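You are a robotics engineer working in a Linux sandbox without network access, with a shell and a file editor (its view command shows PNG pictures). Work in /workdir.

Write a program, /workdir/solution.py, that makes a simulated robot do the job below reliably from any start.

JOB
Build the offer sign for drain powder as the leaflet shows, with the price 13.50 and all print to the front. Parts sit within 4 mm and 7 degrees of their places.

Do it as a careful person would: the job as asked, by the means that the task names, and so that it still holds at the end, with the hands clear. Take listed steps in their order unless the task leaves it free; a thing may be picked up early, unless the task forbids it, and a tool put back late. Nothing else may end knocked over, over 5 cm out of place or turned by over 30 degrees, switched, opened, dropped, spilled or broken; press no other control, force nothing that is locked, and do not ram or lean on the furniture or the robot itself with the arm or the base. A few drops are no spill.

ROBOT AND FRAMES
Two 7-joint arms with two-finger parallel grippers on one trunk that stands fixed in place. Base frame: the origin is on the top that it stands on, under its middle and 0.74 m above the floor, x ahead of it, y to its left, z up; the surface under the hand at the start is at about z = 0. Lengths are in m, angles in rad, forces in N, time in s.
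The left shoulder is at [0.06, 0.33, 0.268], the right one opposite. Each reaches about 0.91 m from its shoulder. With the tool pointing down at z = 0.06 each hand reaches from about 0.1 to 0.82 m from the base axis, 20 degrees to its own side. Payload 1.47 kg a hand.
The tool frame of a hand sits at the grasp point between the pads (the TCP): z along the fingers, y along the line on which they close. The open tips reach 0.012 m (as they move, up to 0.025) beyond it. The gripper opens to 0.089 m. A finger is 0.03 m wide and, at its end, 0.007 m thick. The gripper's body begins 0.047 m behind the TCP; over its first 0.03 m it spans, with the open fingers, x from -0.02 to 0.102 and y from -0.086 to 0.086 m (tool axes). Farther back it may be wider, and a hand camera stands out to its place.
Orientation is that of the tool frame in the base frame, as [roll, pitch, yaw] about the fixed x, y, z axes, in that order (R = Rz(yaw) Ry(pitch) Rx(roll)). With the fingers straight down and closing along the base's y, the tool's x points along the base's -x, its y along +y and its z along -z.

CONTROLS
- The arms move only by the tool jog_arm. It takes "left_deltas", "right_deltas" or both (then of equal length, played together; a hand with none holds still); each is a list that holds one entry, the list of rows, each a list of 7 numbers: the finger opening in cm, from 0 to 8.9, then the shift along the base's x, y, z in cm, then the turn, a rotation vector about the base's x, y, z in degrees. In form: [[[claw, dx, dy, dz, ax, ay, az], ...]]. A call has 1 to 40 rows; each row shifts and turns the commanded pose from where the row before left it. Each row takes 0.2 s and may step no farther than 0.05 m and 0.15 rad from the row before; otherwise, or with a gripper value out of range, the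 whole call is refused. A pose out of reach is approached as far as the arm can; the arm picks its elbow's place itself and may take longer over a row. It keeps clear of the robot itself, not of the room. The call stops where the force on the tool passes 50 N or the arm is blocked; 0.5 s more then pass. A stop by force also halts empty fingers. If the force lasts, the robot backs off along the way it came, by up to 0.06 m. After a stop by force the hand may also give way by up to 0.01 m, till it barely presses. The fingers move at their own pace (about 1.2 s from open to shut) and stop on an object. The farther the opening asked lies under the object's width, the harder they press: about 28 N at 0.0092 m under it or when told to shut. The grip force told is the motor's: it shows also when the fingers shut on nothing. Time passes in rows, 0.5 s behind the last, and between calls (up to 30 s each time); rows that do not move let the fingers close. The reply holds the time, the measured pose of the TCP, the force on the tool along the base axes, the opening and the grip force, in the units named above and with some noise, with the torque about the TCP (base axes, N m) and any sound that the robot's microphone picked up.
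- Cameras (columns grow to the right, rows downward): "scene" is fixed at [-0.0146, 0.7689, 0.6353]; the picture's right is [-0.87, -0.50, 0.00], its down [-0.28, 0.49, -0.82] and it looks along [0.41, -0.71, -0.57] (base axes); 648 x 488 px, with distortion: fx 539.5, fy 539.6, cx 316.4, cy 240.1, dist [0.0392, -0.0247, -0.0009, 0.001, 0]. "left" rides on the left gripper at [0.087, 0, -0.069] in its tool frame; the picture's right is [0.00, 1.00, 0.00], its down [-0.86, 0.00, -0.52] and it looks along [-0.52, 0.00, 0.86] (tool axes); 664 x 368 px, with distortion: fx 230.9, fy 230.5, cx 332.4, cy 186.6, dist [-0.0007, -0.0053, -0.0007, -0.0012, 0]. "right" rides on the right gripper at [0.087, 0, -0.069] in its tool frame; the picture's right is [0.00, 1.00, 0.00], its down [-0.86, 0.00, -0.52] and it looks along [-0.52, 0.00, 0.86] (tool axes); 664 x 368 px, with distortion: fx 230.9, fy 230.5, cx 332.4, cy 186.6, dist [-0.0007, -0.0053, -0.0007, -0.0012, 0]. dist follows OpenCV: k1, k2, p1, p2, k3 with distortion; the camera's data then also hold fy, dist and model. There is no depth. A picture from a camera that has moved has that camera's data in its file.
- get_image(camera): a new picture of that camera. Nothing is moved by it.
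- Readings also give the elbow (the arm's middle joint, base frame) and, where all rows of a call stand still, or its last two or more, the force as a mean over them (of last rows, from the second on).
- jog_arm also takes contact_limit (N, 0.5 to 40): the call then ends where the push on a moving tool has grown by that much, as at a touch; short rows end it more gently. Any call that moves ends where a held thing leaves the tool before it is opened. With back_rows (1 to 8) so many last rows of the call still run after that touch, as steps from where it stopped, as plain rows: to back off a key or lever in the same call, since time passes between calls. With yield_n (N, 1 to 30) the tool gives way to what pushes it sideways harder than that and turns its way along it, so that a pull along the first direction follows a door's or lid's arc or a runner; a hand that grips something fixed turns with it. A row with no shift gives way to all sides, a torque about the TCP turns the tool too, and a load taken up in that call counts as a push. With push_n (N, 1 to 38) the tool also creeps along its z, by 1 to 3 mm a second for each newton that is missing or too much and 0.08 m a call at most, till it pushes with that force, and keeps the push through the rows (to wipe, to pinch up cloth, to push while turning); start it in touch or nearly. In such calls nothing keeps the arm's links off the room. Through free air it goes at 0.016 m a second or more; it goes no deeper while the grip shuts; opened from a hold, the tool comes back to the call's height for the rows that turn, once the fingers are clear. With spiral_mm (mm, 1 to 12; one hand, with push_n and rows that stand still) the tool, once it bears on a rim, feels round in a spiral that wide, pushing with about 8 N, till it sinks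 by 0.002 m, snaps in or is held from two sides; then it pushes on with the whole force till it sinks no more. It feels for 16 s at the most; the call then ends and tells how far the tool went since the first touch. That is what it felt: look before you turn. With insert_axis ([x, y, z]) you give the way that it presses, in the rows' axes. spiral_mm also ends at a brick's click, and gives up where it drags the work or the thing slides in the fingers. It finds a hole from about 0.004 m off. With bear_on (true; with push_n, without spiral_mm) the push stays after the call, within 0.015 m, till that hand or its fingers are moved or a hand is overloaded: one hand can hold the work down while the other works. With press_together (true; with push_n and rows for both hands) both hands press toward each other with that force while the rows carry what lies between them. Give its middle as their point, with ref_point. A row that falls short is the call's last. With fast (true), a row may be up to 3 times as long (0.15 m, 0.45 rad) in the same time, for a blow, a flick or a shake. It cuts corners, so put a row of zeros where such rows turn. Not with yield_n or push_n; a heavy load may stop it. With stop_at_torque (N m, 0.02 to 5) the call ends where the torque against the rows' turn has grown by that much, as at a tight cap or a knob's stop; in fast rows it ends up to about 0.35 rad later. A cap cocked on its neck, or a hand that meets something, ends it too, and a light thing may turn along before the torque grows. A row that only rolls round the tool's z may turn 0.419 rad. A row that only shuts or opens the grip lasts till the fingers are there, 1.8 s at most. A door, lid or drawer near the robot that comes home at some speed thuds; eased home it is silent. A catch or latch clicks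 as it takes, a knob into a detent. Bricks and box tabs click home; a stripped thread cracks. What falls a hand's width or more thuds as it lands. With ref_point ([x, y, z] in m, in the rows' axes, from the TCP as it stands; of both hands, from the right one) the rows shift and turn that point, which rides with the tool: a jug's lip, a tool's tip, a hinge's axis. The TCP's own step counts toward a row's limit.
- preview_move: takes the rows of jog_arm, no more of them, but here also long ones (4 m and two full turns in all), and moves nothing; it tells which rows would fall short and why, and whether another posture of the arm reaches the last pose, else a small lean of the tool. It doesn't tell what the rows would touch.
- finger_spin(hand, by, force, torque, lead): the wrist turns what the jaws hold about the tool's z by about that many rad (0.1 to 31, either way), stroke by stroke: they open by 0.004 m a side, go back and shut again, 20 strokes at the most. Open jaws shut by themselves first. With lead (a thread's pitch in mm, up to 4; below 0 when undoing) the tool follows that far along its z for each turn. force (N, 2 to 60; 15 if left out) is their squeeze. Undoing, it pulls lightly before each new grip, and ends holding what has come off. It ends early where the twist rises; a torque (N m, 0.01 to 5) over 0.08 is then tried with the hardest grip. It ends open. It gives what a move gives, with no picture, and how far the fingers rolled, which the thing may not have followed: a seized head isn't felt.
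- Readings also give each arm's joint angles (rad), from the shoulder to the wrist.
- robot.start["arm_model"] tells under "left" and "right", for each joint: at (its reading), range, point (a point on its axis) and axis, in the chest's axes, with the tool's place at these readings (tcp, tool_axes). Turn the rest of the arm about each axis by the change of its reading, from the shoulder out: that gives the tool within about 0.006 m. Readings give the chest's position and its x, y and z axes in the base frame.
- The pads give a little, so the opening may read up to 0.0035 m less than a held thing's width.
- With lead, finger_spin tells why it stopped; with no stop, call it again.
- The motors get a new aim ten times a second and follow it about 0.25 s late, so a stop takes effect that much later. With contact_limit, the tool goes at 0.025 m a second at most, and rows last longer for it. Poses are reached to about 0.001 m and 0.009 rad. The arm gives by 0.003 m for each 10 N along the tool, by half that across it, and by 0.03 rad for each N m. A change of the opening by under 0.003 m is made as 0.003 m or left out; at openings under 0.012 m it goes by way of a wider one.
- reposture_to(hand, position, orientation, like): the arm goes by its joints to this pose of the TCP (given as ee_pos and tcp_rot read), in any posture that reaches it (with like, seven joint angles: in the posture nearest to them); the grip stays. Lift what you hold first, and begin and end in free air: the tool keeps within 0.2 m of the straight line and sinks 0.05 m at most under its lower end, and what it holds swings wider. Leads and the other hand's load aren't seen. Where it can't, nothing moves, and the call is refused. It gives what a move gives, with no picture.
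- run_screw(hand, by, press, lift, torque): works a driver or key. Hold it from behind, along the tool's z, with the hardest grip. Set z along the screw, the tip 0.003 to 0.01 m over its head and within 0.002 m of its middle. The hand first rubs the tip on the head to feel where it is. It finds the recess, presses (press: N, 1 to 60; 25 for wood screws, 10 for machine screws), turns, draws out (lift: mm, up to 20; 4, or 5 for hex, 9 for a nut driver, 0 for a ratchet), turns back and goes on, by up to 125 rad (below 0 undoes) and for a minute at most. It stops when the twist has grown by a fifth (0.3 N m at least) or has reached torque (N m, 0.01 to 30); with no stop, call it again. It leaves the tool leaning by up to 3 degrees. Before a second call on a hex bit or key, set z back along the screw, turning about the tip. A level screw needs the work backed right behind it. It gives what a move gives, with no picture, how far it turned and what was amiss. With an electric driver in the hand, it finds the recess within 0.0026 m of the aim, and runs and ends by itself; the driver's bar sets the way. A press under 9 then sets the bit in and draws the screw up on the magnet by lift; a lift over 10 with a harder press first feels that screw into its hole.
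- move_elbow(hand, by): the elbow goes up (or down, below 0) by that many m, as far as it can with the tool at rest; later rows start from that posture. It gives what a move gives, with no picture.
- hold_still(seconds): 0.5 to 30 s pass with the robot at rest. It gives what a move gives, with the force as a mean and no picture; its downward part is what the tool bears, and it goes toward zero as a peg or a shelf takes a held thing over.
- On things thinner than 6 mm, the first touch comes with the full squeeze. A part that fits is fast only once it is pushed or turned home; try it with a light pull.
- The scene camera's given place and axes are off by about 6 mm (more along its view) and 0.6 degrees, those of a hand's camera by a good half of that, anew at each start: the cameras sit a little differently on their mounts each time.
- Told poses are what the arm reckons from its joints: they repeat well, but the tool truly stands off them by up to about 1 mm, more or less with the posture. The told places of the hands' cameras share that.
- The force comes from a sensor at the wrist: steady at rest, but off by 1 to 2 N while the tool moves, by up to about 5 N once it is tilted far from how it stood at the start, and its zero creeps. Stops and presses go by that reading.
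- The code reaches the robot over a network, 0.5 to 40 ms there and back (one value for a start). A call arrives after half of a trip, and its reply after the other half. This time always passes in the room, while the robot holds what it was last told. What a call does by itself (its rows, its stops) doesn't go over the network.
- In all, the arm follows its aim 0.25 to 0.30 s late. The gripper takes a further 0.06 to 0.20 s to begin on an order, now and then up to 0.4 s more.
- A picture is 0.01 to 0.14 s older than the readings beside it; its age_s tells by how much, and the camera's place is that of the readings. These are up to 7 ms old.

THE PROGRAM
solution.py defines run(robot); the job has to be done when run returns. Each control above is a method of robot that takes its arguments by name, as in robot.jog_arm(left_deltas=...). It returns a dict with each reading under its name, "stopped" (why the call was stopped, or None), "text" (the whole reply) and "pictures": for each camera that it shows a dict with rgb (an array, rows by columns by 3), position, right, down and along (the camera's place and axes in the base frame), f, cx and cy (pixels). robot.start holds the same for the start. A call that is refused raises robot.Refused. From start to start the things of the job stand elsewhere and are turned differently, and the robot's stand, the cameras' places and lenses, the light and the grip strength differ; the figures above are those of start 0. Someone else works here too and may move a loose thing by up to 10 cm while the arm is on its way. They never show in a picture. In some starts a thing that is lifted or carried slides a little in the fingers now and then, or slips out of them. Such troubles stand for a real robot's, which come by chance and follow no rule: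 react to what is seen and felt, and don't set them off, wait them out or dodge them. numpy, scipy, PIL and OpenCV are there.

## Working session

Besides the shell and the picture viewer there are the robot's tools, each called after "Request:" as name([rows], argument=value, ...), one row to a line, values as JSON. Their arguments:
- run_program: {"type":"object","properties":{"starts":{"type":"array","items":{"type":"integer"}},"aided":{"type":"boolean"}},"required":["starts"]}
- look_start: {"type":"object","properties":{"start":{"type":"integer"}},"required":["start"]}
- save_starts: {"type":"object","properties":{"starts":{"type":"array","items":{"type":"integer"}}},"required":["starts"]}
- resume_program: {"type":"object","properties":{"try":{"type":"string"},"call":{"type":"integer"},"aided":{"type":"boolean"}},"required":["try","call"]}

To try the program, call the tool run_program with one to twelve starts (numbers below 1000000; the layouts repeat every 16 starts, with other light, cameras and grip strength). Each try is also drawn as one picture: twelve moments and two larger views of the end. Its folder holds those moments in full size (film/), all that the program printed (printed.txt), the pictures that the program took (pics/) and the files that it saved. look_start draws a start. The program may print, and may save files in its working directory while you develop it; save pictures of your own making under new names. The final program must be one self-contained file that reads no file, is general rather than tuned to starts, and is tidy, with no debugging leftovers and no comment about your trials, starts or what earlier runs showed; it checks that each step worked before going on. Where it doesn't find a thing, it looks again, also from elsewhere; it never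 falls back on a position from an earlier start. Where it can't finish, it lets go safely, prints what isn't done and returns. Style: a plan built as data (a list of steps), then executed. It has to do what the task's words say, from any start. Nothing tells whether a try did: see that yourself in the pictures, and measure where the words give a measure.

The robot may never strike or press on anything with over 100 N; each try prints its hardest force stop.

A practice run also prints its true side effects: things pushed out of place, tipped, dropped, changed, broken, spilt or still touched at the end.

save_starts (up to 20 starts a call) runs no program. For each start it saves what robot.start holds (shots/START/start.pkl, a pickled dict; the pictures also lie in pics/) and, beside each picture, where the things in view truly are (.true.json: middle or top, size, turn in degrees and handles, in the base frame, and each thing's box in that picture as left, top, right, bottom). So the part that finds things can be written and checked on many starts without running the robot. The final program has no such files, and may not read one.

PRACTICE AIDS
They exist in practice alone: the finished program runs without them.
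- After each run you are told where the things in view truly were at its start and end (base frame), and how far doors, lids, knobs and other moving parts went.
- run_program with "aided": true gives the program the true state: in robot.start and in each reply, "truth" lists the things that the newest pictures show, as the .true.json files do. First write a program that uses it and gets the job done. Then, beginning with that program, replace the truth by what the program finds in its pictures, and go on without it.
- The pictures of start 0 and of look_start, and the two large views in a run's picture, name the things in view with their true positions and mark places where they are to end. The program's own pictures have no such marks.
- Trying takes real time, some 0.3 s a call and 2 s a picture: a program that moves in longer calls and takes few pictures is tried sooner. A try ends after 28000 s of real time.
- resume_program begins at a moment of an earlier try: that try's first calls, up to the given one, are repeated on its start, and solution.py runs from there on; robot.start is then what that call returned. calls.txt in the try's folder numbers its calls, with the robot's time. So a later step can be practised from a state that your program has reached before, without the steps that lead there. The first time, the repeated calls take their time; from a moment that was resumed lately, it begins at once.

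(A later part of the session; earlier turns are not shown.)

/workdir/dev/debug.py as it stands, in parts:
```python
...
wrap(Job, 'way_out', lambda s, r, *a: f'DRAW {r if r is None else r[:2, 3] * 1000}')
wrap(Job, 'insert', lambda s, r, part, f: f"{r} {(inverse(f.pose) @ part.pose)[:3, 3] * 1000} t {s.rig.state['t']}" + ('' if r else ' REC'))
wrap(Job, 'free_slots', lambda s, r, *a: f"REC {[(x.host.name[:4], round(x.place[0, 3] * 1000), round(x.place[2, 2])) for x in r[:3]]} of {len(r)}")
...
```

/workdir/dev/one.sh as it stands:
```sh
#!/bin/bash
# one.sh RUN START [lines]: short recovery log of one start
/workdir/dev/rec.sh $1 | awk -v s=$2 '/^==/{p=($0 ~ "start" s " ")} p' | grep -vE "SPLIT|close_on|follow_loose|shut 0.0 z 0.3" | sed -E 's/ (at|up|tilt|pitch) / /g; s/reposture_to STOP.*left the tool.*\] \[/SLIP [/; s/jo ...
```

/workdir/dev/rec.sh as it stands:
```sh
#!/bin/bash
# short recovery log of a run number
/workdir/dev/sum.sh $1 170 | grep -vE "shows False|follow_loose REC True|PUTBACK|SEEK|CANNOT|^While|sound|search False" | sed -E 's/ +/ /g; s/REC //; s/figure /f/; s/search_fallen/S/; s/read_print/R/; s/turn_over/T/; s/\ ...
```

Request:
run_program(starts=[83,84,85,86,87,88,89,90,91,92], aided=true)

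```text
start 83: the program ran to its end; ended at 344 s after 213 calls; force stops 0; side effects: ps drain is still touched; picture: runs/046_start83/film.png
truly, at the start (base frame, m): sign post middle [0.19, 0.001, 0.066], turned -103.0 degrees; sign head middle [0.083, -0.14, 0.02], turned 59.0 degrees; figure one tile middle [0.471, 0.224, 0.038], turned -83.0 degrees; figure three tile middle [0.464, 0.278, 0.038], turned -83.0 degrees; figure five tile middle [0.391, 0.296, 0.038], turned -83.0 degrees; figure zero tile middle [0.412, 0.135, 0.038], turned -83.0 degrees; offer card middle [0.404, -0.41, 0.067], turned -76.0 degrees; drain powder card middle [0.315, -0.34, 0.036], turned -76.0 degrees; leaflet middle [0.633, -0.156, 0.133], turned -97.0 degrees; figure two tile middle [0.405, 0.188, 0.038], turned -83.0 degrees; sign base middle [0.32, -0.1, 0.021], turned -90.0 degrees; figure seven tile middle [0.478, 0.171, 0.038], turned -83.0 degrees; figure eight tile middle [0.398, 0.242, 0.038], turned -83.0 degrees; figure holder middle [0.436, 0.22, 0.009], turned -83.0 degrees; card holder middle [0.363, -0.39, 0.011], turned -76.0 degrees; floor cleaner card middle [0.344, -0.456, 0.036], turned -76.0 degrees
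truly, at the end (base frame, m): sign post middle [0.19, 0.001, 0.066], turned -103.0 degrees; sign head middle [0.083, -0.14, 0.02], turned 59.0 degrees; figure one tile middle [0.471, 0.224, 0.038], turned -83.0 degrees; figure three tile middle [0.464, 0.278, 0.038], turned -83.0 degrees; figure five tile middle [0.391, 0.296, 0.038], turned -83.0 degrees; figure zero tile middle [0.412, 0.135, 0.038], turned -83.0 degrees; offer card middle [0.404, -0.41, 0.067], turned -76.0 degrees; drain powder card middle [0.279, -0.101, 0.064], turned 141.0 degrees; sign base middle [0.32, -0.1, 0.021], turned -90.0 degrees; post holder middle [0.19, 0.001, 0.015], turned -103.0 degrees; card holder middle [0.363, -0.39, 0.011], turned -76.0 degrees; figure two tile middle [0.405, 0.188, 0.038], turned -83.0 degrees; figure seven tile middle [0.478, 0.171, 0.038], turned -83.0 degrees; leaflet middle [0.633, -0.156, 0.133], turned -97.0 degrees; figure holder middle [0.436, 0.22, 0.009], turned -83.0 degrees; figure eight tile middle [0.398, 0.242, 0.038], turned -83.0 degrees
CRASH TypeError('<lambda>() takes 4 positional arguments but 5 were given')

start 84: the program ran to its end; ended at 950 s after 603 calls; force stops 0; side effects: ps five is still touched; picture: runs/046_start84/film.png
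truly, at the start (base frame, m): sign post middle [0.198, 0.133, 0.066], turned -128.0 degrees; sign head middle [0.135, -0.16, 0.02], turned 100.0 degrees; figure one tile middle [0.438, 0.345, 0.038], turned -94.0 degrees; figure three tile middle [0.441, 0.399, 0.038], turned -94.0 degrees; figure five tile middle [0.374, 0.431, 0.038], turned -94.0 degrees; figure zero tile middle [0.362, 0.269, 0.038], turned -94.0 degrees; offer card middle [0.431, -0.22, 0.067], turned -104.0 degrees; drain powder card middle [0.385, -0.116, 0.036], turned -104.0 degrees; figure eight tile middle [0.37, 0.377, 0.038], turned -94.0 degrees; figure two tile middle [0.366, 0.323, 0.038], turned -94.0 degrees; figure holder middle [0.403, 0.348, 0.009], turned -94.0 degrees; figure seven tile middle [0.434, 0.291, 0.038], turned -94.0 degrees; leaflet middle [0.634, 0.123, 0.133], turned -93.0 degrees; sign base middle [0.32, 0.1, 0.021], turned -90.0 degrees; card holder middle [0.404, -0.182, 0.011], turned -104.0 degrees; floor cleaner card middle [0.356, -0.232, 0.036], turned -104.0 degrees
truly, at the end (base frame, m): sign post middle [0.332, 0.101, 0.074], turned -90.0 degrees; sign head middle [0.331, 0.101, 0.134], turned -90.0 degrees; figure one tile middle [0.321, 0.163, 0.174], turned -90.0 degrees; figure three tile middle [0.321, 0.124, 0.173], turned -90.0 degrees; figure five tile middle [0.321, 0.039, 0.173], turned -89.0 degrees; figure zero tile middle [0.362, 0.27, 0.038], turned -94.0 degrees; offer card middle [0.431, -0.219, 0.067], turned -104.0 degrees; drain powder card middle [0.281, 0.1, 0.04], turned -90.0 degrees; sign base middle [0.32, 0.1, 0.021], turned -90.0 degrees; post holder middle [0.198, 0.133, 0.015], turned -128.0 degrees; card holder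 middle [0.404, -0.182, 0.011], turned -104.0 degrees; figure seven tile middle [0.434, 0.291, 0.038], turned -94.0 degrees; leaflet middle [0.634, 0.123, 0.133], turned -93.0 degrees; floor cleaner card middle [0.356, -0.232, 0.036], turned -104.0 degrees; figure two tile middle [0.366, 0.323, 0.038], turned -94.0 degrees; figure holder middle [0.403, 0.348, 0.009], turned -94.0 degrees
CRASH TypeError('<lambda>() takes 4 positional arguments but 5 were given')

start 85: the program ran to its end; ended at 707 s after 430 calls; force stops 0; side effects: ps one is still touched; picture: runs/046_start85/film.png
truly, at the start (base frame, m): sign post middle [0.205, -0.056, 0.066], turned -94.0 degrees; sign head middle [0.216, -0.392, 0.02], turned -142.0 degrees; figure one tile middle [0.449, 0.063, 0.038], turned -107.0 degrees; figure three tile middle [0.465, 0.115, 0.038], turned -107.0 degrees; figure five tile middle [0.406, 0.161, 0.038], turned -107.0 degrees; figure zero tile middle [0.358, 0.007, 0.038], turned -107.0 degrees; offer card middle [0.434, -0.487, 0.067], turned -103.0 degrees; drain powder card middle [0.387, -0.383, 0.036], turned -103.0 degrees; figure eight tile middle [0.39, 0.11, 0.038], turned -107.0 degrees; figure two tile middle [0.374, 0.058, 0.038], turned -107.0 degrees; figure seven tile middle [0.433, 0.012, 0.038], turned -107.0 degrees; figure holder middle [0.415, 0.074, 0.009], turned -107.0 degrees; sign base middle [0.32, -0.15, 0.021], turned -90.0 degrees; leaflet middle [0.631, -0.161, 0.133], turned -87.0 degrees; card holder middle [0.407, -0.449, 0.011], turned -103.0 degrees; floor cleaner card middle [0.359, -0.499, 0.036], turned -103.0 degrees
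truly, at the end (base frame, m): sign post middle [0.332, -0.15, 0.074], turned -90.0 degrees; sign head middle [0.332, -0.15, 0.134], turned -89.0 degrees; figure one tile middle [0.322, -0.087, 0.171], turned 91.0 degrees; figure three tile middle [0.465, 0.115, 0.038], turned -107.0 degrees; figure five tile middle [0.406, 0.161, 0.038], turned -107.0 degrees; figure zero tile middle [0.358, 0.007, 0.038], turned -107.0 degrees; offer card middle [0.434, -0.486, 0.067], turned -103.0 degrees; drain powder card middle [0.28, -0.15, 0.04], turned -90.0 degrees; sign base middle [0.32, -0.15, 0.021], turned -90.0 degrees; figure seven tile middle [0.437, 0.019, 0.042], turned -106.0 degrees; figure two tile middle [0.374, 0.058, 0.038], turned -107.0 degrees; post holder middle [0.205, -0.057, 0.015], turned -94.0 degrees; figure holder middle [0.415, 0.074, 0.009], turned -107.0 degrees; figure eight tile middle [0.39, 0.11, 0.038], turned -107.0 degrees; leaflet middle [0.631, -0.161, 0.133], turned -87.0 degrees; card holder middle [0.407, -0.449, 0.011], turned -103.0 degrees
CRASH TypeError('<lambda>() takes 4 positional arguments but 5 were given')

start 86: the program ran to its end; ended at 314 s after 186 calls; force stops 0; side effects: ps drain is still touched; picture: runs/046_start86/film.png
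truly, at the start (base frame, m): sign post middle [0.192, 0.198, 0.066], turned -99.0 degrees; sign head middle [0.121, -0.222, 0.02], turned 176.0 degrees; figure one tile middle [0.368, 0.354, 0.038], turned -85.0 degrees; figure three tile middle [0.363, 0.408, 0.038], turned -85.0 degrees; figure five tile middle [0.291, 0.428, 0.038], turned -85.0 degrees; figure zero tile middle [0.306, 0.267, 0.038], turned -85.0 degrees; offer card middle [0.387, -0.245, 0.067], turned -97.0 degrees; drain powder card middle [0.329, -0.147, 0.036], turned -97.0 degrees; leaflet middle [0.553, 0.093, 0.133], turned -94.0 degrees; figure eight tile middle [0.296, 0.374, 0.038], turned -85.0 degrees; figure seven tile middle [0.373, 0.3, 0.038], turned -85.0 degrees; figure holder middle [0.333, 0.351, 0.009], turned -85.0 degrees; figure two tile middle [0.301, 0.321, 0.038], turned -85.0 degrees; sign base middle [0.27, 0.05, 0.021], turned -90.0 degrees; card holder middle [0.356, -0.21, 0.011], turned -97.0 degrees; floor cleaner card middle [0.314, -0.266, 0.036], turned -97.0 degrees
truly, at the end (base frame, m): sign post middle [0.192, 0.198, 0.066], turned -99.0 degrees; sign head middle [0.121, -0.222, 0.02], turned 176.0 degrees; figure one tile middle [0.368, 0.354, 0.038], turned -85.0 degrees; figure three tile middle [0.363, 0.408, 0.038], turned -85.0 degrees; figure five tile middle [0.291, 0.428, 0.038], turned -85.0 degrees; figure zero tile middle [0.306, 0.267, 0.038], turned -85.0 degrees; offer card middle [0.387, -0.245, 0.067], turned -97.0 degrees; drain powder card middle [0.23, 0.048, 0.064], turned 125.0 degrees; sign base middle [0.27, 0.05, 0.021], turned -90.0 degrees; post holder middle [0.192, 0.198, 0.015], turned -99.0 degrees; figure two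 tile middle [0.301, 0.321, 0.038], turned -85.0 degrees; figure seven tile middle [0.373, 0.3, 0.038], turned -85.0 degrees; card holder middle [0.356, -0.21, 0.011], turned -97.0 degrees; leaflet middle [0.553, 0.093, 0.133], turned -94.0 degrees; figure holder middle [0.333, 0.351, 0.009], turned -85.0 degrees; floor cleaner card middle [0.314, -0.266, 0.036], turned -97.0 degrees
CRASH TypeError('<lambda>() takes 4 positional arguments but 5 were given')

start 87: the program ran to its end; ended at 813 s after 437 calls; force stops 0; side effects: ps one is still touched; picture: runs/046_start87/film.png
truly, at the start (base frame, m): sign post middle [0.224, 0.104, 0.066], turned -102.0 degrees; sign head middle [0.035, -0.148, 0.02], turned 52.0 degrees; figure one tile middle [0.402, 0.175, 0.038], turned -108.0 degrees; figure three tile middle [0.419, 0.226, 0.038], turned -108.0 degrees; figure five tile middle [0.361, 0.274, 0.038], turned -108.0 degrees; figure zero tile middle [0.311, 0.119, 0.038], turned -108.0 degrees; offer card middle [0.329, -0.34, 0.067], turned -103.0 degrees; drain powder card middle [0.28, -0.237, 0.036], turned -103.0 degrees; figure eight tile middle [0.344, 0.222, 0.038], turned -108.0 degrees; figure seven tile middle [0.386, 0.124, 0.038], turned -108.0 degrees; figure two tile middle [0.327, 0.171, 0.038], turned -108.0 degrees; figure holder middle [0.369, 0.186, 0.009], turned -108.0 degrees; sign base middle [0.27, -0.05, 0.021], turned -90.0 degrees; leaflet middle [0.61, -0.041, 0.133], turned -94.0 degrees; card holder middle [0.301, -0.304, 0.011], turned -103.0 degrees; post holder middle [0.224, 0.104, 0.015], turned -102.0 degrees
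truly, at the end (base frame, m): sign post middle [0.282, -0.05, 0.074], turned 90.0 degrees; sign head middle [0.282, -0.049, 0.134], turned -90.0 degrees; figure one tile middle [0.273, -0.073, 0.173], turned -90.0 degrees; figure three tile middle [0.418, 0.226, 0.038], turned -108.0 degrees; figure five tile middle [0.36, 0.274, 0.038], turned -108.0 degrees; figure zero tile middle [0.31, 0.12, 0.038], turned -108.0 degrees; offer card middle [0.329, -0.341, 0.067], turned -103.0 degrees; drain powder card middle [0.231, -0.05, 0.04], turned -90.0 degrees; sign base middle [0.27, -0.05, 0.021], turned -90.0 degrees; post holder middle [0.224, 0.104, 0.015], turned -102.0 degrees; figure seven tile middle [0.385, 0.124, 0.038], turned -108.0 degrees; figure two tile middle [0.327, 0.171, 0.038], turned -108.0 degrees; card holder middle [0.301, -0.304, 0.011], turned -103.0 degrees; leaflet middle [0.61, -0.041, 0.133], turned -94.0 degrees; floor cleaner card middle [0.254, -0.355, 0.036], turned -103.0 degrees; figure holder middle [0.368, 0.186, 0.009], turned -108.0 degrees
CRASH TypeError('<lambda>() takes 4 positional arguments but 5 were given')

start 88: the program ran to its end; ended at 2355 s after 1374 calls; force stops 0; side effects: none; picture: runs/046_start88/film.png
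truly, at the start (base frame, m): sign post middle [0.188, 0.201, 0.066], turned -97.0 degrees; sign head middle [0.083, -0.141, 0.02], turned 11.0 degrees; figure one tile middle [0.366, 0.261, 0.038], turned -88.0 degrees; figure three tile middle [0.364, 0.315, 0.038], turned -88.0 degrees; figure five tile middle [0.293, 0.339, 0.038], turned -88.0 degrees; figure zero tile middle [0.299, 0.177, 0.038], turned -88.0 degrees; offer card middle [0.335, -0.263, 0.067], turned -106.0 degrees; drain powder card middle [0.292, -0.157, 0.036], turned -106.0 degrees; leaflet middle [0.51, 0.058, 0.133], turned -91.0 degrees; figure eight tile middle [0.295, 0.285, 0.038], turned -88.0 degrees; figure seven tile middle [0.368, 0.207, 0.038], turned -88.0 degrees; figure holder middle [0.331, 0.26, 0.009], turned -88.0 degrees; figure two tile middle [0.297, 0.231, 0.038], turned -88.0 degrees; card holder middle [0.309, -0.225, 0.011], turned -106.0 degrees; sign base middle [0.22, 0.05, 0.021], turned -90.0 degrees; post holder middle [0.188, 0.201, 0.015], turned -97.0 degrees
truly, at the end (base frame, m): sign post middle [0.188, 0.201, 0.066], turned -97.0 degrees; sign head middle [0.083, -0.141, 0.02], turned 11.0 degrees; figure one tile middle [0.366, 0.261, 0.038], turned -88.0 degrees; figure three tile middle [0.364, 0.315, 0.038], turned -88.0 degrees; figure five tile middle [0.293, 0.339, 0.038], turned -88.0 degrees; figure zero tile middle [0.299, 0.177, 0.038], turned -88.0 degrees; offer card middle [0.335, -0.263, 0.067], turned -106.0 degrees; drain powder card middle [0.278, -0.085, 0.014], turned -106.0 degrees
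Stopped: the drain powder card has fallen out of reach. Not done: fit the drain powder card, fit the

start 89: the program ran to its end; ended at 1447 s after 899 calls; force stops 0; side effects: none; picture: runs/046_start89/film.png
truly, at the start (base frame, m): sign post middle [0.155, 0.059, 0.066], turned -72.0 degrees; sign head middle [0.149, -0.103, 0.02], turned 93.0 degrees; figure one tile middle [0.353, 0.316, 0.038], turned -103.0 degrees; figure three tile middle [0.365, 0.368, 0.038], turned -103.0 degrees; figure five tile middle [0.304, 0.411, 0.038], turned -103.0 degrees; figure zero tile middle [0.266, 0.253, 0.038], turned -103.0 degrees; offer card middle [0.463, -0.264, 0.067], turned -86.0 degrees; drain powder card middle [0.388, -0.179, 0.036], turned -86.0 degrees; figure seven tile middle [0.34, 0.263, 0.038], turned -103.0 degrees; sign base middle [0.32, 0.0, 0.021], turned -90.0 degrees; figure two tile middle [0.278, 0.306, 0.038], turned -103.0 degrees; figure eight tile middle [0.291, 0.358, 0.038], turned -103.0 degrees; figure holder middle [0.319, 0.324, 0.009], turned -103.0 degrees; card holder middle [0.426, -0.237, 0.011], turned -86.0 degrees; leaflet middle [0.646, 0.114, 0.133], turned -91.0 degrees; floor cleaner card middle [0.396, -0.299, 0.036], turned -86.0 degrees
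truly, at the end (base frame, m): sign post middle [0.155, 0.059, 0.066], turned -72.0 degrees; sign head middle [0.149, -0.103, 0.02], turned 93.0 degrees; figure one tile middle [0.353, 0.316, 0.038], turned -103.0 degrees; figure three tile middle [0.365, 0.368, 0.038], turned -103.0 degrees; figure five tile middle [0.304, 0.411, 0.038], turned -103.0 degrees; figure zero tile middle [0.266, 0.253, 0.038], turned -103.0 degrees; offer card middle [0.463, -0.264, 0.067], turned -86.0 degrees; drain powder card middle [0.393, -0.052, 0.01], turned 90.0 degrees
Stopped: the drain powder card has fallen out of reach. Not done: fit the drain powder card, fit the

start 90: the program ran to its end; ended at 1302 s after 771 calls; force stops 0; side effects: ps drain is still touched; picture: runs/046_start90/film.png
truly, at the start (base frame, m): sign post middle [0.237, 0.15, 0.066], turned -62.0 degrees; sign head middle [0.181, -0.198, 0.02], turned 105.0 degrees; figure one tile middle [0.44, 0.294, 0.038], turned -72.0 degrees; figure three tile middle [0.424, 0.346, 0.038], turned -72.0 degrees; figure five tile middle [0.349, 0.35, 0.038], turned -72.0 degrees; figure zero tile middle [0.399, 0.196, 0.038], turned -72.0 degrees; offer card middle [0.42, -0.27, 0.067], turned -106.0 degrees; drain powder card middle [0.378, -0.164, 0.036], turned -106.0 degrees; figure eight tile middle [0.365, 0.298, 0.038], turned -72.0 degrees; figure two tile middle [0.382, 0.247, 0.038], turned -72.0 degrees; figure seven tile middle [0.457, 0.243, 0.038], turned -72.0 degrees; sign base middle [0.32, 0.0, 0.021], turned -90.0 degrees; figure holder middle [0.407, 0.283, 0.009], turned -72.0 degrees; leaflet middle [0.653, 0.072, 0.133], turned -81.0 degrees; card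 holder middle [0.395, -0.231, 0.011], turned -106.0 degrees; post holder middle [0.237, 0.15, 0.015], turned -62.0 degrees
truly, at the end (base frame, m): sign post middle [0.237, 0.15, 0.066], turned -62.0 degrees; sign head middle [0.181, -0.198, 0.02], turned 105.0 degrees; figure one tile middle [0.44, 0.294, 0.038], turned -72.0 degrees; figure three tile middle [0.424, 0.346, 0.038], turned -72.0 degrees; offer card middle [0.42, -0.27, 0.067], turned -106.0 degrees; drain powder card middle [0.279, 0.0, 0.064], turned 5.0 degrees; sign base middle [0.32, 0.0, 0.021], turned -90.0 degrees; post holder middle [0.237, 0.15, 0.015], turned -62.0 degrees; card holder middle [0.395, -0.231, 0.011], turned -106.0 degrees; floor cleaner card middle [0.344, -0.279, 0.036], turned -106.0 degrees; figure seven tile middle [0.457, 0.243, 0.038], turned -72.0 degrees; figure holder middle [0.407, 0.283, 0.009], turned -72.0 degrees; leaflet middle [0.653, 0.072, 0.133], turned -81.0 degrees
CRASH TypeError('<lambda>() takes 4 positional arguments but 5 were given')

start 91: the program ran to its end; ended at 785 s after 490 calls; force stops 0; side effects: ps five is still touched; picture: runs/046_start91/film.png
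truly, at the start (base frame, m): sign post middle [0.119, -0.008, 0.066], turned -74.0 degrees; sign head middle [0.208, -0.347, 0.02], turned 71.0 degrees; figure one tile middle [0.301, 0.159, 0.038], turned -85.0 degrees; figure three tile middle [0.296, 0.213, 0.038], turned -85.0 degrees; figure five tile middle [0.224, 0.234, 0.038], turned -85.0 degrees; figure zero tile middle [0.238, 0.073, 0.038], turned -85.0 degrees; offer card middle [0.387, -0.406, 0.067], turned -93.0 degrees; drain powder card middle [0.323, -0.312, 0.036], turned -93.0 degrees; leaflet middle [0.596, -0.197, 0.133], turned -82.0 degrees; card holder middle [0.354, -0.374, 0.011], turned -93.0 degrees; floor cleaner card middle [0.316, -0.432, 0.036], turned -93.0 degrees; figure seven tile middle [0.305, 0.106, 0.038], turned -85.0 degrees; figure two tile middle [0.233, 0.126, 0.038], turned -85.0 degrees; figure eight tile middle [0.228, 0.18, 0.038], turned -85.0 degrees; sign base middle [0.27, -0.15, 0.021], turned -90.0 degrees; figure holder middle [0.266, 0.156, 0.009], turned -85.0 degrees
truly, at the end (base frame, m): sign post middle [0.282, -0.149, 0.074], turned -90.0 degrees; sign head middle [0.282, -0.148, 0.134], turned -90.0 degrees; figure one tile middle [0.273, -0.083, 0.17], turned -90.0 degrees; figure three tile middle [0.273, -0.122, 0.172], turned -90.0 degrees; figure five tile middle [0.301, 0.213, 0.041], turned 95.0 degrees; figure zero tile middle [0.238, 0.079, 0.041], turned -86.0 degrees; offer card middle [0.387, -0.406, 0.067], turned -93.0 degrees; drain powder card middle [0.231, -0.15, 0.04], turned -90.0 degrees; figure holder middle [0.268, 0.157, 0.009], turned -85.0 degrees; figure eight tile middle [0.231, 0.181, 0.038], turned -85.0 degrees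; figure seven tile middle [0.307, 0.106, 0.038], turned -85.0 degrees; figure two tile middle [0.235, 0.127, 0.038], turned -85.0 degrees; post holder middle [0.12, -0.008, 0.015], turned -74.0 degrees; sign base middle [0.27, -0.15, 0.021], turned -90.0 degrees
CRASH TypeError('<lambda>() takes 4 positional arguments but 5 were given')

start 92: the program ran to its end; ended at 675 s after 430 calls; force stops 0; side effects: none; picture: runs/046_start92/film.png
truly, at the start (base frame, m): sign post middle [0.18, 0.173, 0.066], turned -99.0 degrees; sign head middle [0.175, -0.185, 0.02], turned 166.0 degrees; figure one tile middle [0.422, 0.398, 0.038], turned -72.0 degrees; figure three tile middle [0.405, 0.45, 0.038], turned -72.0 degrees; figure five tile middle [0.33, 0.453, 0.038], turned -72.0 degrees; figure zero tile middle [0.381, 0.299, 0.038], turned -72.0 degrees; offer card middle [0.486, -0.21, 0.067], turned -86.0 degrees; drain powder card middle [0.41, -0.124, 0.036], turned -86.0 degrees; figure eight tile middle [0.347, 0.402, 0.038], turned -72.0 degrees; figure two tile middle [0.364, 0.351, 0.038], turned -72.0 degrees; sign base middle [0.32, 0.1, 0.021], turned -90.0 degrees; figure seven tile middle [0.439, 0.347, 0.038], turned -72.0 degrees; figure holder middle [0.389, 0.387, 0.009], turned -72.0 degrees; leaflet middle [0.658, 0.032, 0.133], turned -87.0 degrees; card holder middle [0.449, -0.182, 0.011], turned -86.0 degrees; post holder middle [0.18, 0.173, 0.015], turned -99.0 degrees
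truly, at the end (base frame, m): sign post middle [0.332, 0.1, 0.074], turned -90.0 degrees; sign head middle [0.332, 0.1, 0.134], turned -90.0 degrees; figure one tile middle [0.323, 0.164, 0.172], turned -90.0 degrees; figure three tile middle [0.323, 0.125, 0.173], turned -90.0 degrees; figure five tile middle [0.282, 0.629, 0.003], turned -177.0 degrees; figure zero tile middle [0.381, 0.299, 0.038], turned -72.0 degrees; offer card middle [0.486, -0.21, 0.067], turned -86.0 degrees; drain powder card middle [0.281, 0.1, 0.04], turned -90.0 degrees; figure eight tile middle [0.347, 0.402, 0.038], turned -72.0 degrees; figure two tile middle [0.364, 0.351, 0.038], turned -72.0 degrees; figure holder middle [0.389, 0.387, 0.009], turned -72.0 degrees; figure seven tile middle [0.439, 0.347, 0.038], turned -72.0 degrees
CRASH IndexError('index 0 is out of bounds for axis 0 with size 0')
```

```bash
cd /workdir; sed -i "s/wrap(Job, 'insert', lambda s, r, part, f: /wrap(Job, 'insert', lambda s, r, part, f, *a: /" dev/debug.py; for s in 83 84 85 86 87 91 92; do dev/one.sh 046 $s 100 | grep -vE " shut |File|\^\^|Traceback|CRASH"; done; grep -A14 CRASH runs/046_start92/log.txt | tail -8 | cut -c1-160
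```

```text
== 046_start83 1 done; stops 13 graze 0
 [140] S drain powder card [272 -178 18] [0.3 0.9 0.1] err [-0.5 -1 -0.4] 86/88
 [159] R False 0.00 drain powder card [272 -178 19] [0.3 0.9 0] err [-0.1 -1.1 0] 87/88
 [168] T right w52 25 left 1
 [171] free_slots [('base', 26, 0)] of 1
== 046_start84 6 done; stops 16 graze 0
 [192] S head [107 -89 16] [0 1 0] err [0 2.1 -0.4] 92/90
 [216] NOWAY right [42 -79 276] [0.2 -0.1 -1] the right arm finds no way: it found no way there
 [216] NOWAY right [42 -79 276] [0.2 -0.1 -1] the right arm finds no way: it found no way there
 [216] NOWAY right [25 -140 252] [0.2 0.2 -1] the right arm finds no way: it found no way there
 [234] R False 0.00 head [106 -91 17] [0 1 0] err [-0.5 0.9 0] 90/90
 [251] T left w40 45 left 1
 [254] free_slots [] of 0
 [260] DOWN [220 -121 86] [220 -121 86] t90 > [220 -121 86] t90
 [291] R True 0.86 head [220 -120 86] [-1 0 0] err [0.1 0.2 0.1] 90/90
 [299] T right w34 45 left 0
 [302] free_slots [] of 0
 [308] DOWN [220 -119 20] [221 -119 20] t0 > [220 -121 20] t0
 [329] R True 0.56 head [220 -120 19] [0 0 1] err [0.2 1 -0.2] 0/0
 [498] S f5 [317 239 2.6] [0.1 1 0] err [-1 0.3 -0.4] 92/90
 [518] R False 0.00 f5 [317 239 2.4] [0 1 0] err [-0.7 0.7 -0.6] 90/90
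 [539] rub [-91 77 0] [-92 76 0] [1.3 -1.5 3.8]
 [541] drag f5 [224 315 2.4] [0 1 0] err [-7.2 5.7 -0.6] 90/90
 [557] R False 0.00 f5 [231 310 2.4] [0 1 0] err [-0.6 0.8 -0.6] 90/90
 [574] T right w34 45 left 0
 [577] free_slots [('head', 63, 1), ('head', 63, 1)] of 2
== 046_start85 4 done; stops 10 graze 2
 [264] S f1 [385 -50 33] [-1 0 0.1] err [0 -0.5 -0.7] 83/85
 [283] R True 0.32 f1 [385 -50 33] [1 0 0.1] err [0.2 -0.4 -0.2] 85/85
 [291] T right w66 30 left 1
 [316] R True 0.32 f1 [382 -52 33] [1 0 0.1] err [-0.2 -0.3 0.7] 85/86
 [338] rub [68 -57 0] [25 -21 0] [0.6 -0.1 1.2]
 [340] drag f1 [408 -73 33] [1 0 0.1] err [7.4 -10 14] 85/86
 [382] S f1 [400 -63 18] [-0.1 1 0.1] err [-0.2 -0.9 -0.5] 86/86
 [402] R True 0.37 f1 [400 -63 18] [0 -1 0.1] err [-0.3 -0.6 -0.2] 86/86
 [411] T right w34 41 left 0
 [414] free_slots [('head', -63, 1), ('head', -24, 1), ('head', -63, 1)] of 7
== 046_start86 1 done; stops 3 graze 0
 [142] S drain powder card [256 -80 1.7] [0 1 0] err [0.7 -1.6 -0.3] 91/90
 [162] R False 0.00 drain powder card [256 -80 1.6] [0 1 0] err [0.7 -1.5 -0.4] 90/90
 [172] T right w52 45 left 1
 [175] free_slots [('base', 26, 0), ('card', -86, 0)] of 2
== 046_start87 4 done; stops 12 graze 2
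 [162] follow False head by [0 0 0] 0.00 head err [-22 -90 -0.9] yaw 1.3 0 |
 [203] way_out DRAW [10 -59]
 [206] DOWN [69 -116 20] [69 -116 21] t0 > [69 -117 20] t0
 [323] S f1 [357 7.8 2.9] [0 1 -0.1] err [-0.7 -0.2 -0.1] 94/90
 [351] R False 0.00 f1 [359 8.1 2.3] [0 1 0] err [1.1 0.1 -0.7] 90/90
 [360] T left w34 25 left 1
 [363] free_slots [] of 0
 [371] DOWN [420 -40 2.5] [419 -40 3] t90 > [419 -40 3] t90
 [402] R False 0.00 f1 [418 -40 2.3] [0 1 0] err [-0.6 -0.1 -0.7] 90/90
 [411] T right w34 45 left 0
 [414] free_slots [('head', 24, 1), ('head', 24, 1), ('head', -24, 1)] of 9
== 046_start91 6 done; stops 22 graze 1
 [242] follow False fholder by [0 0 0] 0.33 figure holder err [1.2 0.8 0.1] yaw 0.0 0 |
 [382] S f5 [184 15 5.3] [-0.1 1 0] err [1.6 1.9 2.3] 89/90
 [412] R True 0.29 f5 [183 14 2.1] [0 -1 0] err [0.1 0.4 -0.9] 90/90
 [421] T left w34 0 left 1
 [424] free_slots [] of 0
 [430] DOWN [460 120 2] [460 121 3] t90 > [460 121 3] t90
 [451] R True 0.29 f5 [460 120 2] [0 -1 0] err [0.1 -0.4 -1] 90/90
 [460] T left w34 45 left 0
 [463] free_slots [('figu', -54, 1), ('figu', 0, 1), ('figu', -81, 1)] of 5
== 046_start92 6 done; stops 11 graze 0
 [165] SLIPJ [175 -184 203] w 0.0221 t 289
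 [198] S head [185 -135 19] [0 0 1] err [-0.5 -0.4 -0.5] 0/0
 [218] R True 0.47 head [185 -135 20] [0 0 1] err [-0.7 0 0.1] 0/0
 [297] follow False fholder by [0 0 0] 0.25 figure holder err [7.8 1.7 -0.1] yaw 0.3 0 |
 [402] S f5 [282 628 3.6] [0 1 0.1] err [0.4 -0.7 0.6] 86/90
  File "solution.py", line 1966, in assemble
    self.seek(part.parent, part, seat)
    ~~~~~~~~~^^^^^^^^^^^^^^^^^^^^^^^^^
  File "solution.py", line 2083, in g
    r = f(self, *a, **k); t = say(self, r, *a)
  File "solution.py", line 1773, in seek
    self.recover(part, spot)
    ~~~~~~~~~~~~^^^^^^^^^^^^
```

```bash
cd /workdir; for s in 89 90; do dev/one.sh 046 $s 100 | grep -vE "shut 0.0 z 0.[23]|File|\^\^|Traceback|CRASH|NOWAY" | sed 's/drain powder card/card/'; done; dev/one.sh 046 88 200 | grep -vE "shut 0.0 z 0.[23]|File|\^\^|Traceback|CRASH|NOWAY" | sed 's/drain powder card/card/' | head -40
```

```text
== 046_start89 1 done; stops 11 graze 28
 [89] shut 0.0028 z 0.0524
 [140] S card [393 -53 8.8] [0 0.9 -0.4] err [-1 0.1 -0.2] 111/71
 [160] R True 0.75 card [392 -53 9.4] [0 -0.9 0.3] err [-1.2 0.2 0.4] 70/71
 [172] rub [68 57 0] [16 14 0] [0.1 -0.6 -0.2]
 [174] drag card [409 -39 9.4] [0 -0.9 0.3] err [15 14 0.4] 70/71
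 [208] S card [392 -53 9.2] [0 0.9 -0.4] err [-1.2 0.2 0.2] 111/71
 [228] R True 0.68 card [393 -53 10] [0 -0.9 0.4] err [-0.8 0.3 1.7] 67/71
 [240] rub [56 20 0] [18 6.2 0] [0.2 -0.9 -0.2]
 [242] drag card [411 -47 10] [0 -0.9 0.4] err [18 6.5 1.7] 67/71
 [277] S card [392 -53 9] [0 0.9 -0.3] err [-0.9 0.5 0] 110/71
 [297] R True 0.68 card [392 -53 10] [0 -0.9 0.4] err [-0.6 0.6 1.4] 68/71
 [309] rub [60 103 0] [10 18 0] [0 -1.4 1]
 [311] drag card [402 -34 10] [0 -0.9 0.4] err [9.7 18 1.4] 68/71
 [345] S card [392 -53 9.3] [0 0.9 -0.3] err [-0.9 -0.1 0.3] 110/71
 [365] R True 0.76 card [392 -52 10] [0 -0.9 0.4] err [-0.9 0.3 1.8] 67/71
 [377] rub [46 38 0] [19 15 0] [0.1 -1.1 0]
 [379] drag card [411 -37 10] [0 -0.9 0.4] err [18 15 1.8] 67/71
 [414] S card [391 -52 8.1] [0 0.9 -0.4] err [-1.1 0.2 -0.9] 111/71
 [434] R True 0.72 card [392 -52 10] [0 -0.9 0.4] err [-0.7 0.2 1.3] 68/71
 [446] rub [84 30 0] [20 7.7 0] [0.5 -0.4 0.2]
 [448] drag card [412 -45 10] [0 -0.9 0.4] err [19 7.9 1.3] 68/71
 [483] S card [392 -53 9] [0 0.9 -0.4] err [-1 -0.1 0] 112/71
 [503] R True 0.69 card [392 -53 10] [0 -0.9 0.4] err [-0.8 0 1.6] 67/71
 [515] rub [45 77 0] [11 19 0] [0.5 -1.3 0.6]
 [517] drag card [404 -33 10] [0 -0.9 0.4] err [11 19 1.6] 67/71
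 [551] S card [391 -52 8.6] [0 0.9 -0.4] err [-1.3 0.8 -0.4] 111/71
 [571] R True 0.71 card [392 -52 10] [0 -0.9 0.4] err [-0.7 1 1.5] 67/71
 [583] rub [60 0 0] [19 -0.1 0] [0 -0.8 0.2]
 [585] drag card [411 -52 10] [0 -0.9 0.4] err [18 0.9 1.5] 67/71
 [620] S card [392 -52 8.9] [0 0.9 -0.3] err [-1 0.5 -0.1] 110/71
 [640] R True 0.67 card [392 -52 10] [0 -0.9 0.4] err [-1 0.5 1.5] 67/71
 [652] rub [30 0 0] [19 0.2 0] [0.3 -1.1 0.4]
 [654] drag card [411 -52 10] [0 -0.9 0.4] err [18 0.7 1.5] 67/71
 [689] S card [391 -52 9] [0 0.9 -0.3] err [-1.2 0.6 0] 109/71
 [709] R True 0.69 card [392 -52 10] [0 -0.9 0.4] err [-0.9 0.8 1.5] 66/71
 [721] rub [28 10 0] [18 6.2 0] [0.4 -1.3 0.8]
 [723] drag card [411 -46 10] [0 -0.9 0.4] err [18 7 1.5] 66/71
 [758] S card [391 -52 8.6] [0 0.9 -0.3] err [-1.1 0.4 -0.4] 110/71
 [778] R True 0.72 card [392 -52 10] [0 -0.9 0.4] err [-0.8 0.6 1.4] 66/71
 [790] rub [80 138 0] [11 19 0] [0.4 -1.8 1.7]
 [792] drag card [403 -32 10] [0 -0.9 0.4] err [10 19 1.4] 66/71
 [826] S card [391 -52 8.7] [0 0.9 -0.4] err [-1.3 -0.2 -0.3] 111/71
 [846] R True 0.71 card [392 -52 10] [0 -0.9 0.4] err [-0.8 -0.4 1.3] 67/71
 [858] rub [30 52 0] [10 16 0] [0.3 -2.7 3.6]
 [860] drag card [402 -35 10] [0 -0.9 0.4] err [9.5 16 0.3] 67/71
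 [881] R False 0.00 card [390 -37 1.3] [0 -1 0] err [-2.9 14 -8.7] 90/71
Stopped: the card has fallen out of reach. Not done: fit the drain powder card, fi
== 046_start90 1 done; stops 9 graze 8
 [79] shut 0.0028 z 0.0518
 [141] S card [388 -50 10] [0 0.9 -0.3] err [-1.7 -2.4 0.3] 110/110
 [160] R True 0.51 card [388 -50 10] [0 -0.9 -0.4] err [-1.1 -2.2 0.9] 112/110
 [181] rub [68 57 0] [17 15 0] [0 0 0]
 [183] drag card [406 -35 10] [0 -0.9 -0.4] err [16 12 0.9] 112/110
 [227] S card [388 -50 9.8] [0 0.9 -0.3] err [-1.6 -2.1 -0.2] 109/110
 [246] R True 0.57 card [388 -49 10] [0 -0.9 -0.4] err [-1.3 -1.9 0.6] 112/110
 [267] rub [84 30 0] [21 8.1 0] [-0.1 0.4 0]
 [269] drag card [410 -41 10] [0 -0.9 -0.4] err [20 6.2 0.6] 112/110
 [313] S card [388 -50 10] [0 0.9 -0.3] err [-2 -2 0.2] 110/110
 [332] R True 0.60 card [388 -49 11] [0 -0.9 -0.4] err [-1.3 -1.8 1.2] 112/110
 [353] rub [56 20 0] [18 6.8 0] [-0.1 0.2 -0.1]
 [355] drag card [406 -43 11] [0 -0.9 -0.4] err [16 5 1.2] 112/110
 [399] S card [388 -49 10] [0 0.9 -0.4] err [-1.9 -1.9 0.4] 111/110
 [418] R True 0.53 card [388 -49 10] [0 -0.9 -0.4] err [-1.3 -1.8 0.5] 112/110
 [439] rub [60 0 0] [19 0.1 0] [-0.4 0.1 -0.3]
 [441] drag card [408 -49 10] [0 -0.9 -0.4] err [18 -1.7 0.5] 112/110
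 [485] S card [387 -50 10] [0 0.9 -0.3] err [-2.1 -2 0.4] 110/110
 [504] R True 0.63 card [388 -49 11] [0 -0.9 -0.4] err [-1.4 -1.5 1.6] 112/110
 [525] rub [90 0 0] [22 0.2 0] [-0.4 0.3 0]
 [527] drag card [410 -49 11] [0 -0.9 -0.4] err [20 -1.3 1.6] 112/110
 [571] S card [388 -49 10] [0 0.9 -0.3] err [-1.9 -1.8 0.1] 110/110
 [590] R True 0.53 card [388 -49 10] [0 -0.9 -0.4] err [-1.6 -1.6 0.5] 112/110
 [602] rub [60 103 0] [10 18 0] [0.6 -0.3 1.4]
 [604] drag card [398 -31 10] [0 -0.9 -0.4] err [9.7 15 0.5] 112/110
 [637] S card [388 -48 11] [0 0.9 -0.3] err [-1 -1.9 1.5] 110/110
 [656] R True 0.58 card [388 -49 10] [0 -0.9 -0.4] err [-0.5 -2 0.7] 112/110
 [675] rub [46 38 0] [7.6 6.4 0] [-1.8 -1.1 2.7]
 [678] drag card [396 -42 10] [0 -0.9 -0.4] err [-39 -23 8.7] 112/90
 [721] S card [435 -20 0.3] [0 1 0] err [-1 -1.5 -1.7] 90/90
 [741] R True 0.51 card [435 -20 1.2] [0 -1 0] err [-0.9 -1.3 -0.8] 90/90
 [750] T right w52 45 left 1
 [751] shut 0.052 z 0.0265
 [753] free_slots [('base', 26, 0), ('card', -86, 0), ('base', -26, 0)] of 3
== 046_start88 1 done; stops 14 graze 5
 [80] shut 0.0028 z 0.0512
 [143] S card [277 -82 12] [0 0.9 0.5] err [-0.1 1.8 -1.1] 60/60
 [163] R True 0.97 card [277 -82 13] [0 -0.9 0.5] err [-0.2 1.6 -0.4] 60/60
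 [184] rub [-60 0 0] [-19 0.1 0] [0.1 -0.7 0.4]
 [186] drag card [258 -82 13] [0 -0.9 0.5] err [-20 1.7 -0.4] 60/60
 [230] S card [277 -82 12] [0 0.9 0.5] err [-0.2 1.6 -1.3] 59/60
 [250] R True 0.92 card [277 -82 13] [0 -0.9 0.5] err [-0.2 1.3 -0.7] 60/60
 [271] rub [-56 -20 0] [-19 -6.5 0] [0.1 -0.7 0.3]
 [273] drag card [258 -89 13] [0 -0.9 0.5] err [-19 -5.2 -0.7] 60/60
 [317] S card [277 -82 12] [0 0.9 0.5] err [-0.3 1.4 -1.3] 59/60
 [337] R True 0.91 card [278 -82 13] [0 -0.9 0.5] err [0 1.3 -0.3] 59/60
 [358] rub [-30 0 0] [-20 0.3 0] [0.1 -0.7 0.8]
 [360] drag card [257 -82 13] [0 -0.9 0.5] err [-20 1.6 -0.3] 59/60
 [391] R True 0.32 card [256 -80 25] [0 0 1] err [-21 3.5 11] 0/60
 [397] follow False card by [0 0 0] 0.39 drain powder card err [-21 3.5 12] yaw 0.
 [431] S card [277 -82 12] [0 0.9 0.5] err [-0.1 1.4 -1.3] 59/60
 [451] R True 0.90 card [277 -82 13] [0 -0.9 0.5] err [-0.2 1.5 -0.3] 60/60
 [473] rub [-60 0 0] [-30 0.4 0] [0.4 -0.7 0.6]
 [475] drag card [247 -82 13] [0 -0.9 0.5] err [-30 1.9 -0.3] 60/60
 [519] S card [277 -82 12] [0 0.9 0.5] err [-0.1 1.4 -1.3] 60/60
 [539] R True 0.90 card [277 -82 13] [0 -0.9 0.5] err [-0.2 1.5 -0.4] 60/60
 [560] rub [-56 -20 0] [-19 -6.4 0] [0.4 -0.8 0.7]
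 [562] drag card [258 -88 13] [0 -0.9 0.5] err [-19 -4.9 -0.4] 60/60
 [606] S card [277 -82 13] [0 0.9 0.5] err [-0.1 1.4 -0.8] 59/60
 [626] R True 0.91 card [277 -82 13] [0 -0.9 0.5] err [-0.1 1.3 -0.3] 60/60
 [647] rub [-30 0 0] [-19 0.5 0] [0.7 -0.7 0.8]
 [649] drag card [258 -82 13] [0 -0.9 0.5] err [-20 1.8 -0.3] 60/60
 [693] S card [277 -82 12] [0 0.9 0.5] err [-0.2 1.5 -1.3] 59/60
 [713] R True 0.86 card [278 -82 13] [0 -0.9 0.5] err [0.2 1.1 -0.6] 60/60
 [734] rub [-28 -10 0] [-18 -6.5 0] [0.6 -0.9 0.9]
 [736] drag card [259 -89 13] [0 -0.9 0.5] err [-18 -5.4 -0.6] 60/60
 [780] S card [277 -82 13] [0 0.9 0.5] err [-0.2 1.5 -0.9] 59/60
 [800] R True 0.95 card [277 -82 13] [0 -0.9 0.5] err [-0.2 1.1 -0.7] 60/60
 [821] rub [-46 -38 0] [-18 -14 0] [0.6 -0.6 0.6]
 [823] drag card [259 -97 13] [0 -0.9 0.5] err [-18 -13 -0.7] 60/60
 [867] S card [277 -82 13] [0 0.9 0.5] err [-0.3 1.4 -0.6] 58/60
 [887] R True 0.82 card [277 -82 14] [0 -0.8 0.5] err [-0.3 1.5 0.4] 58/60
 [908] rub [-23 -19 0] [-15 -12 0] [0.5 -0.8 0.4]
 [910] drag card [262 -94 14] [0 -0.8 0.5] err [-15 -9.9 0.4] 58/60
```

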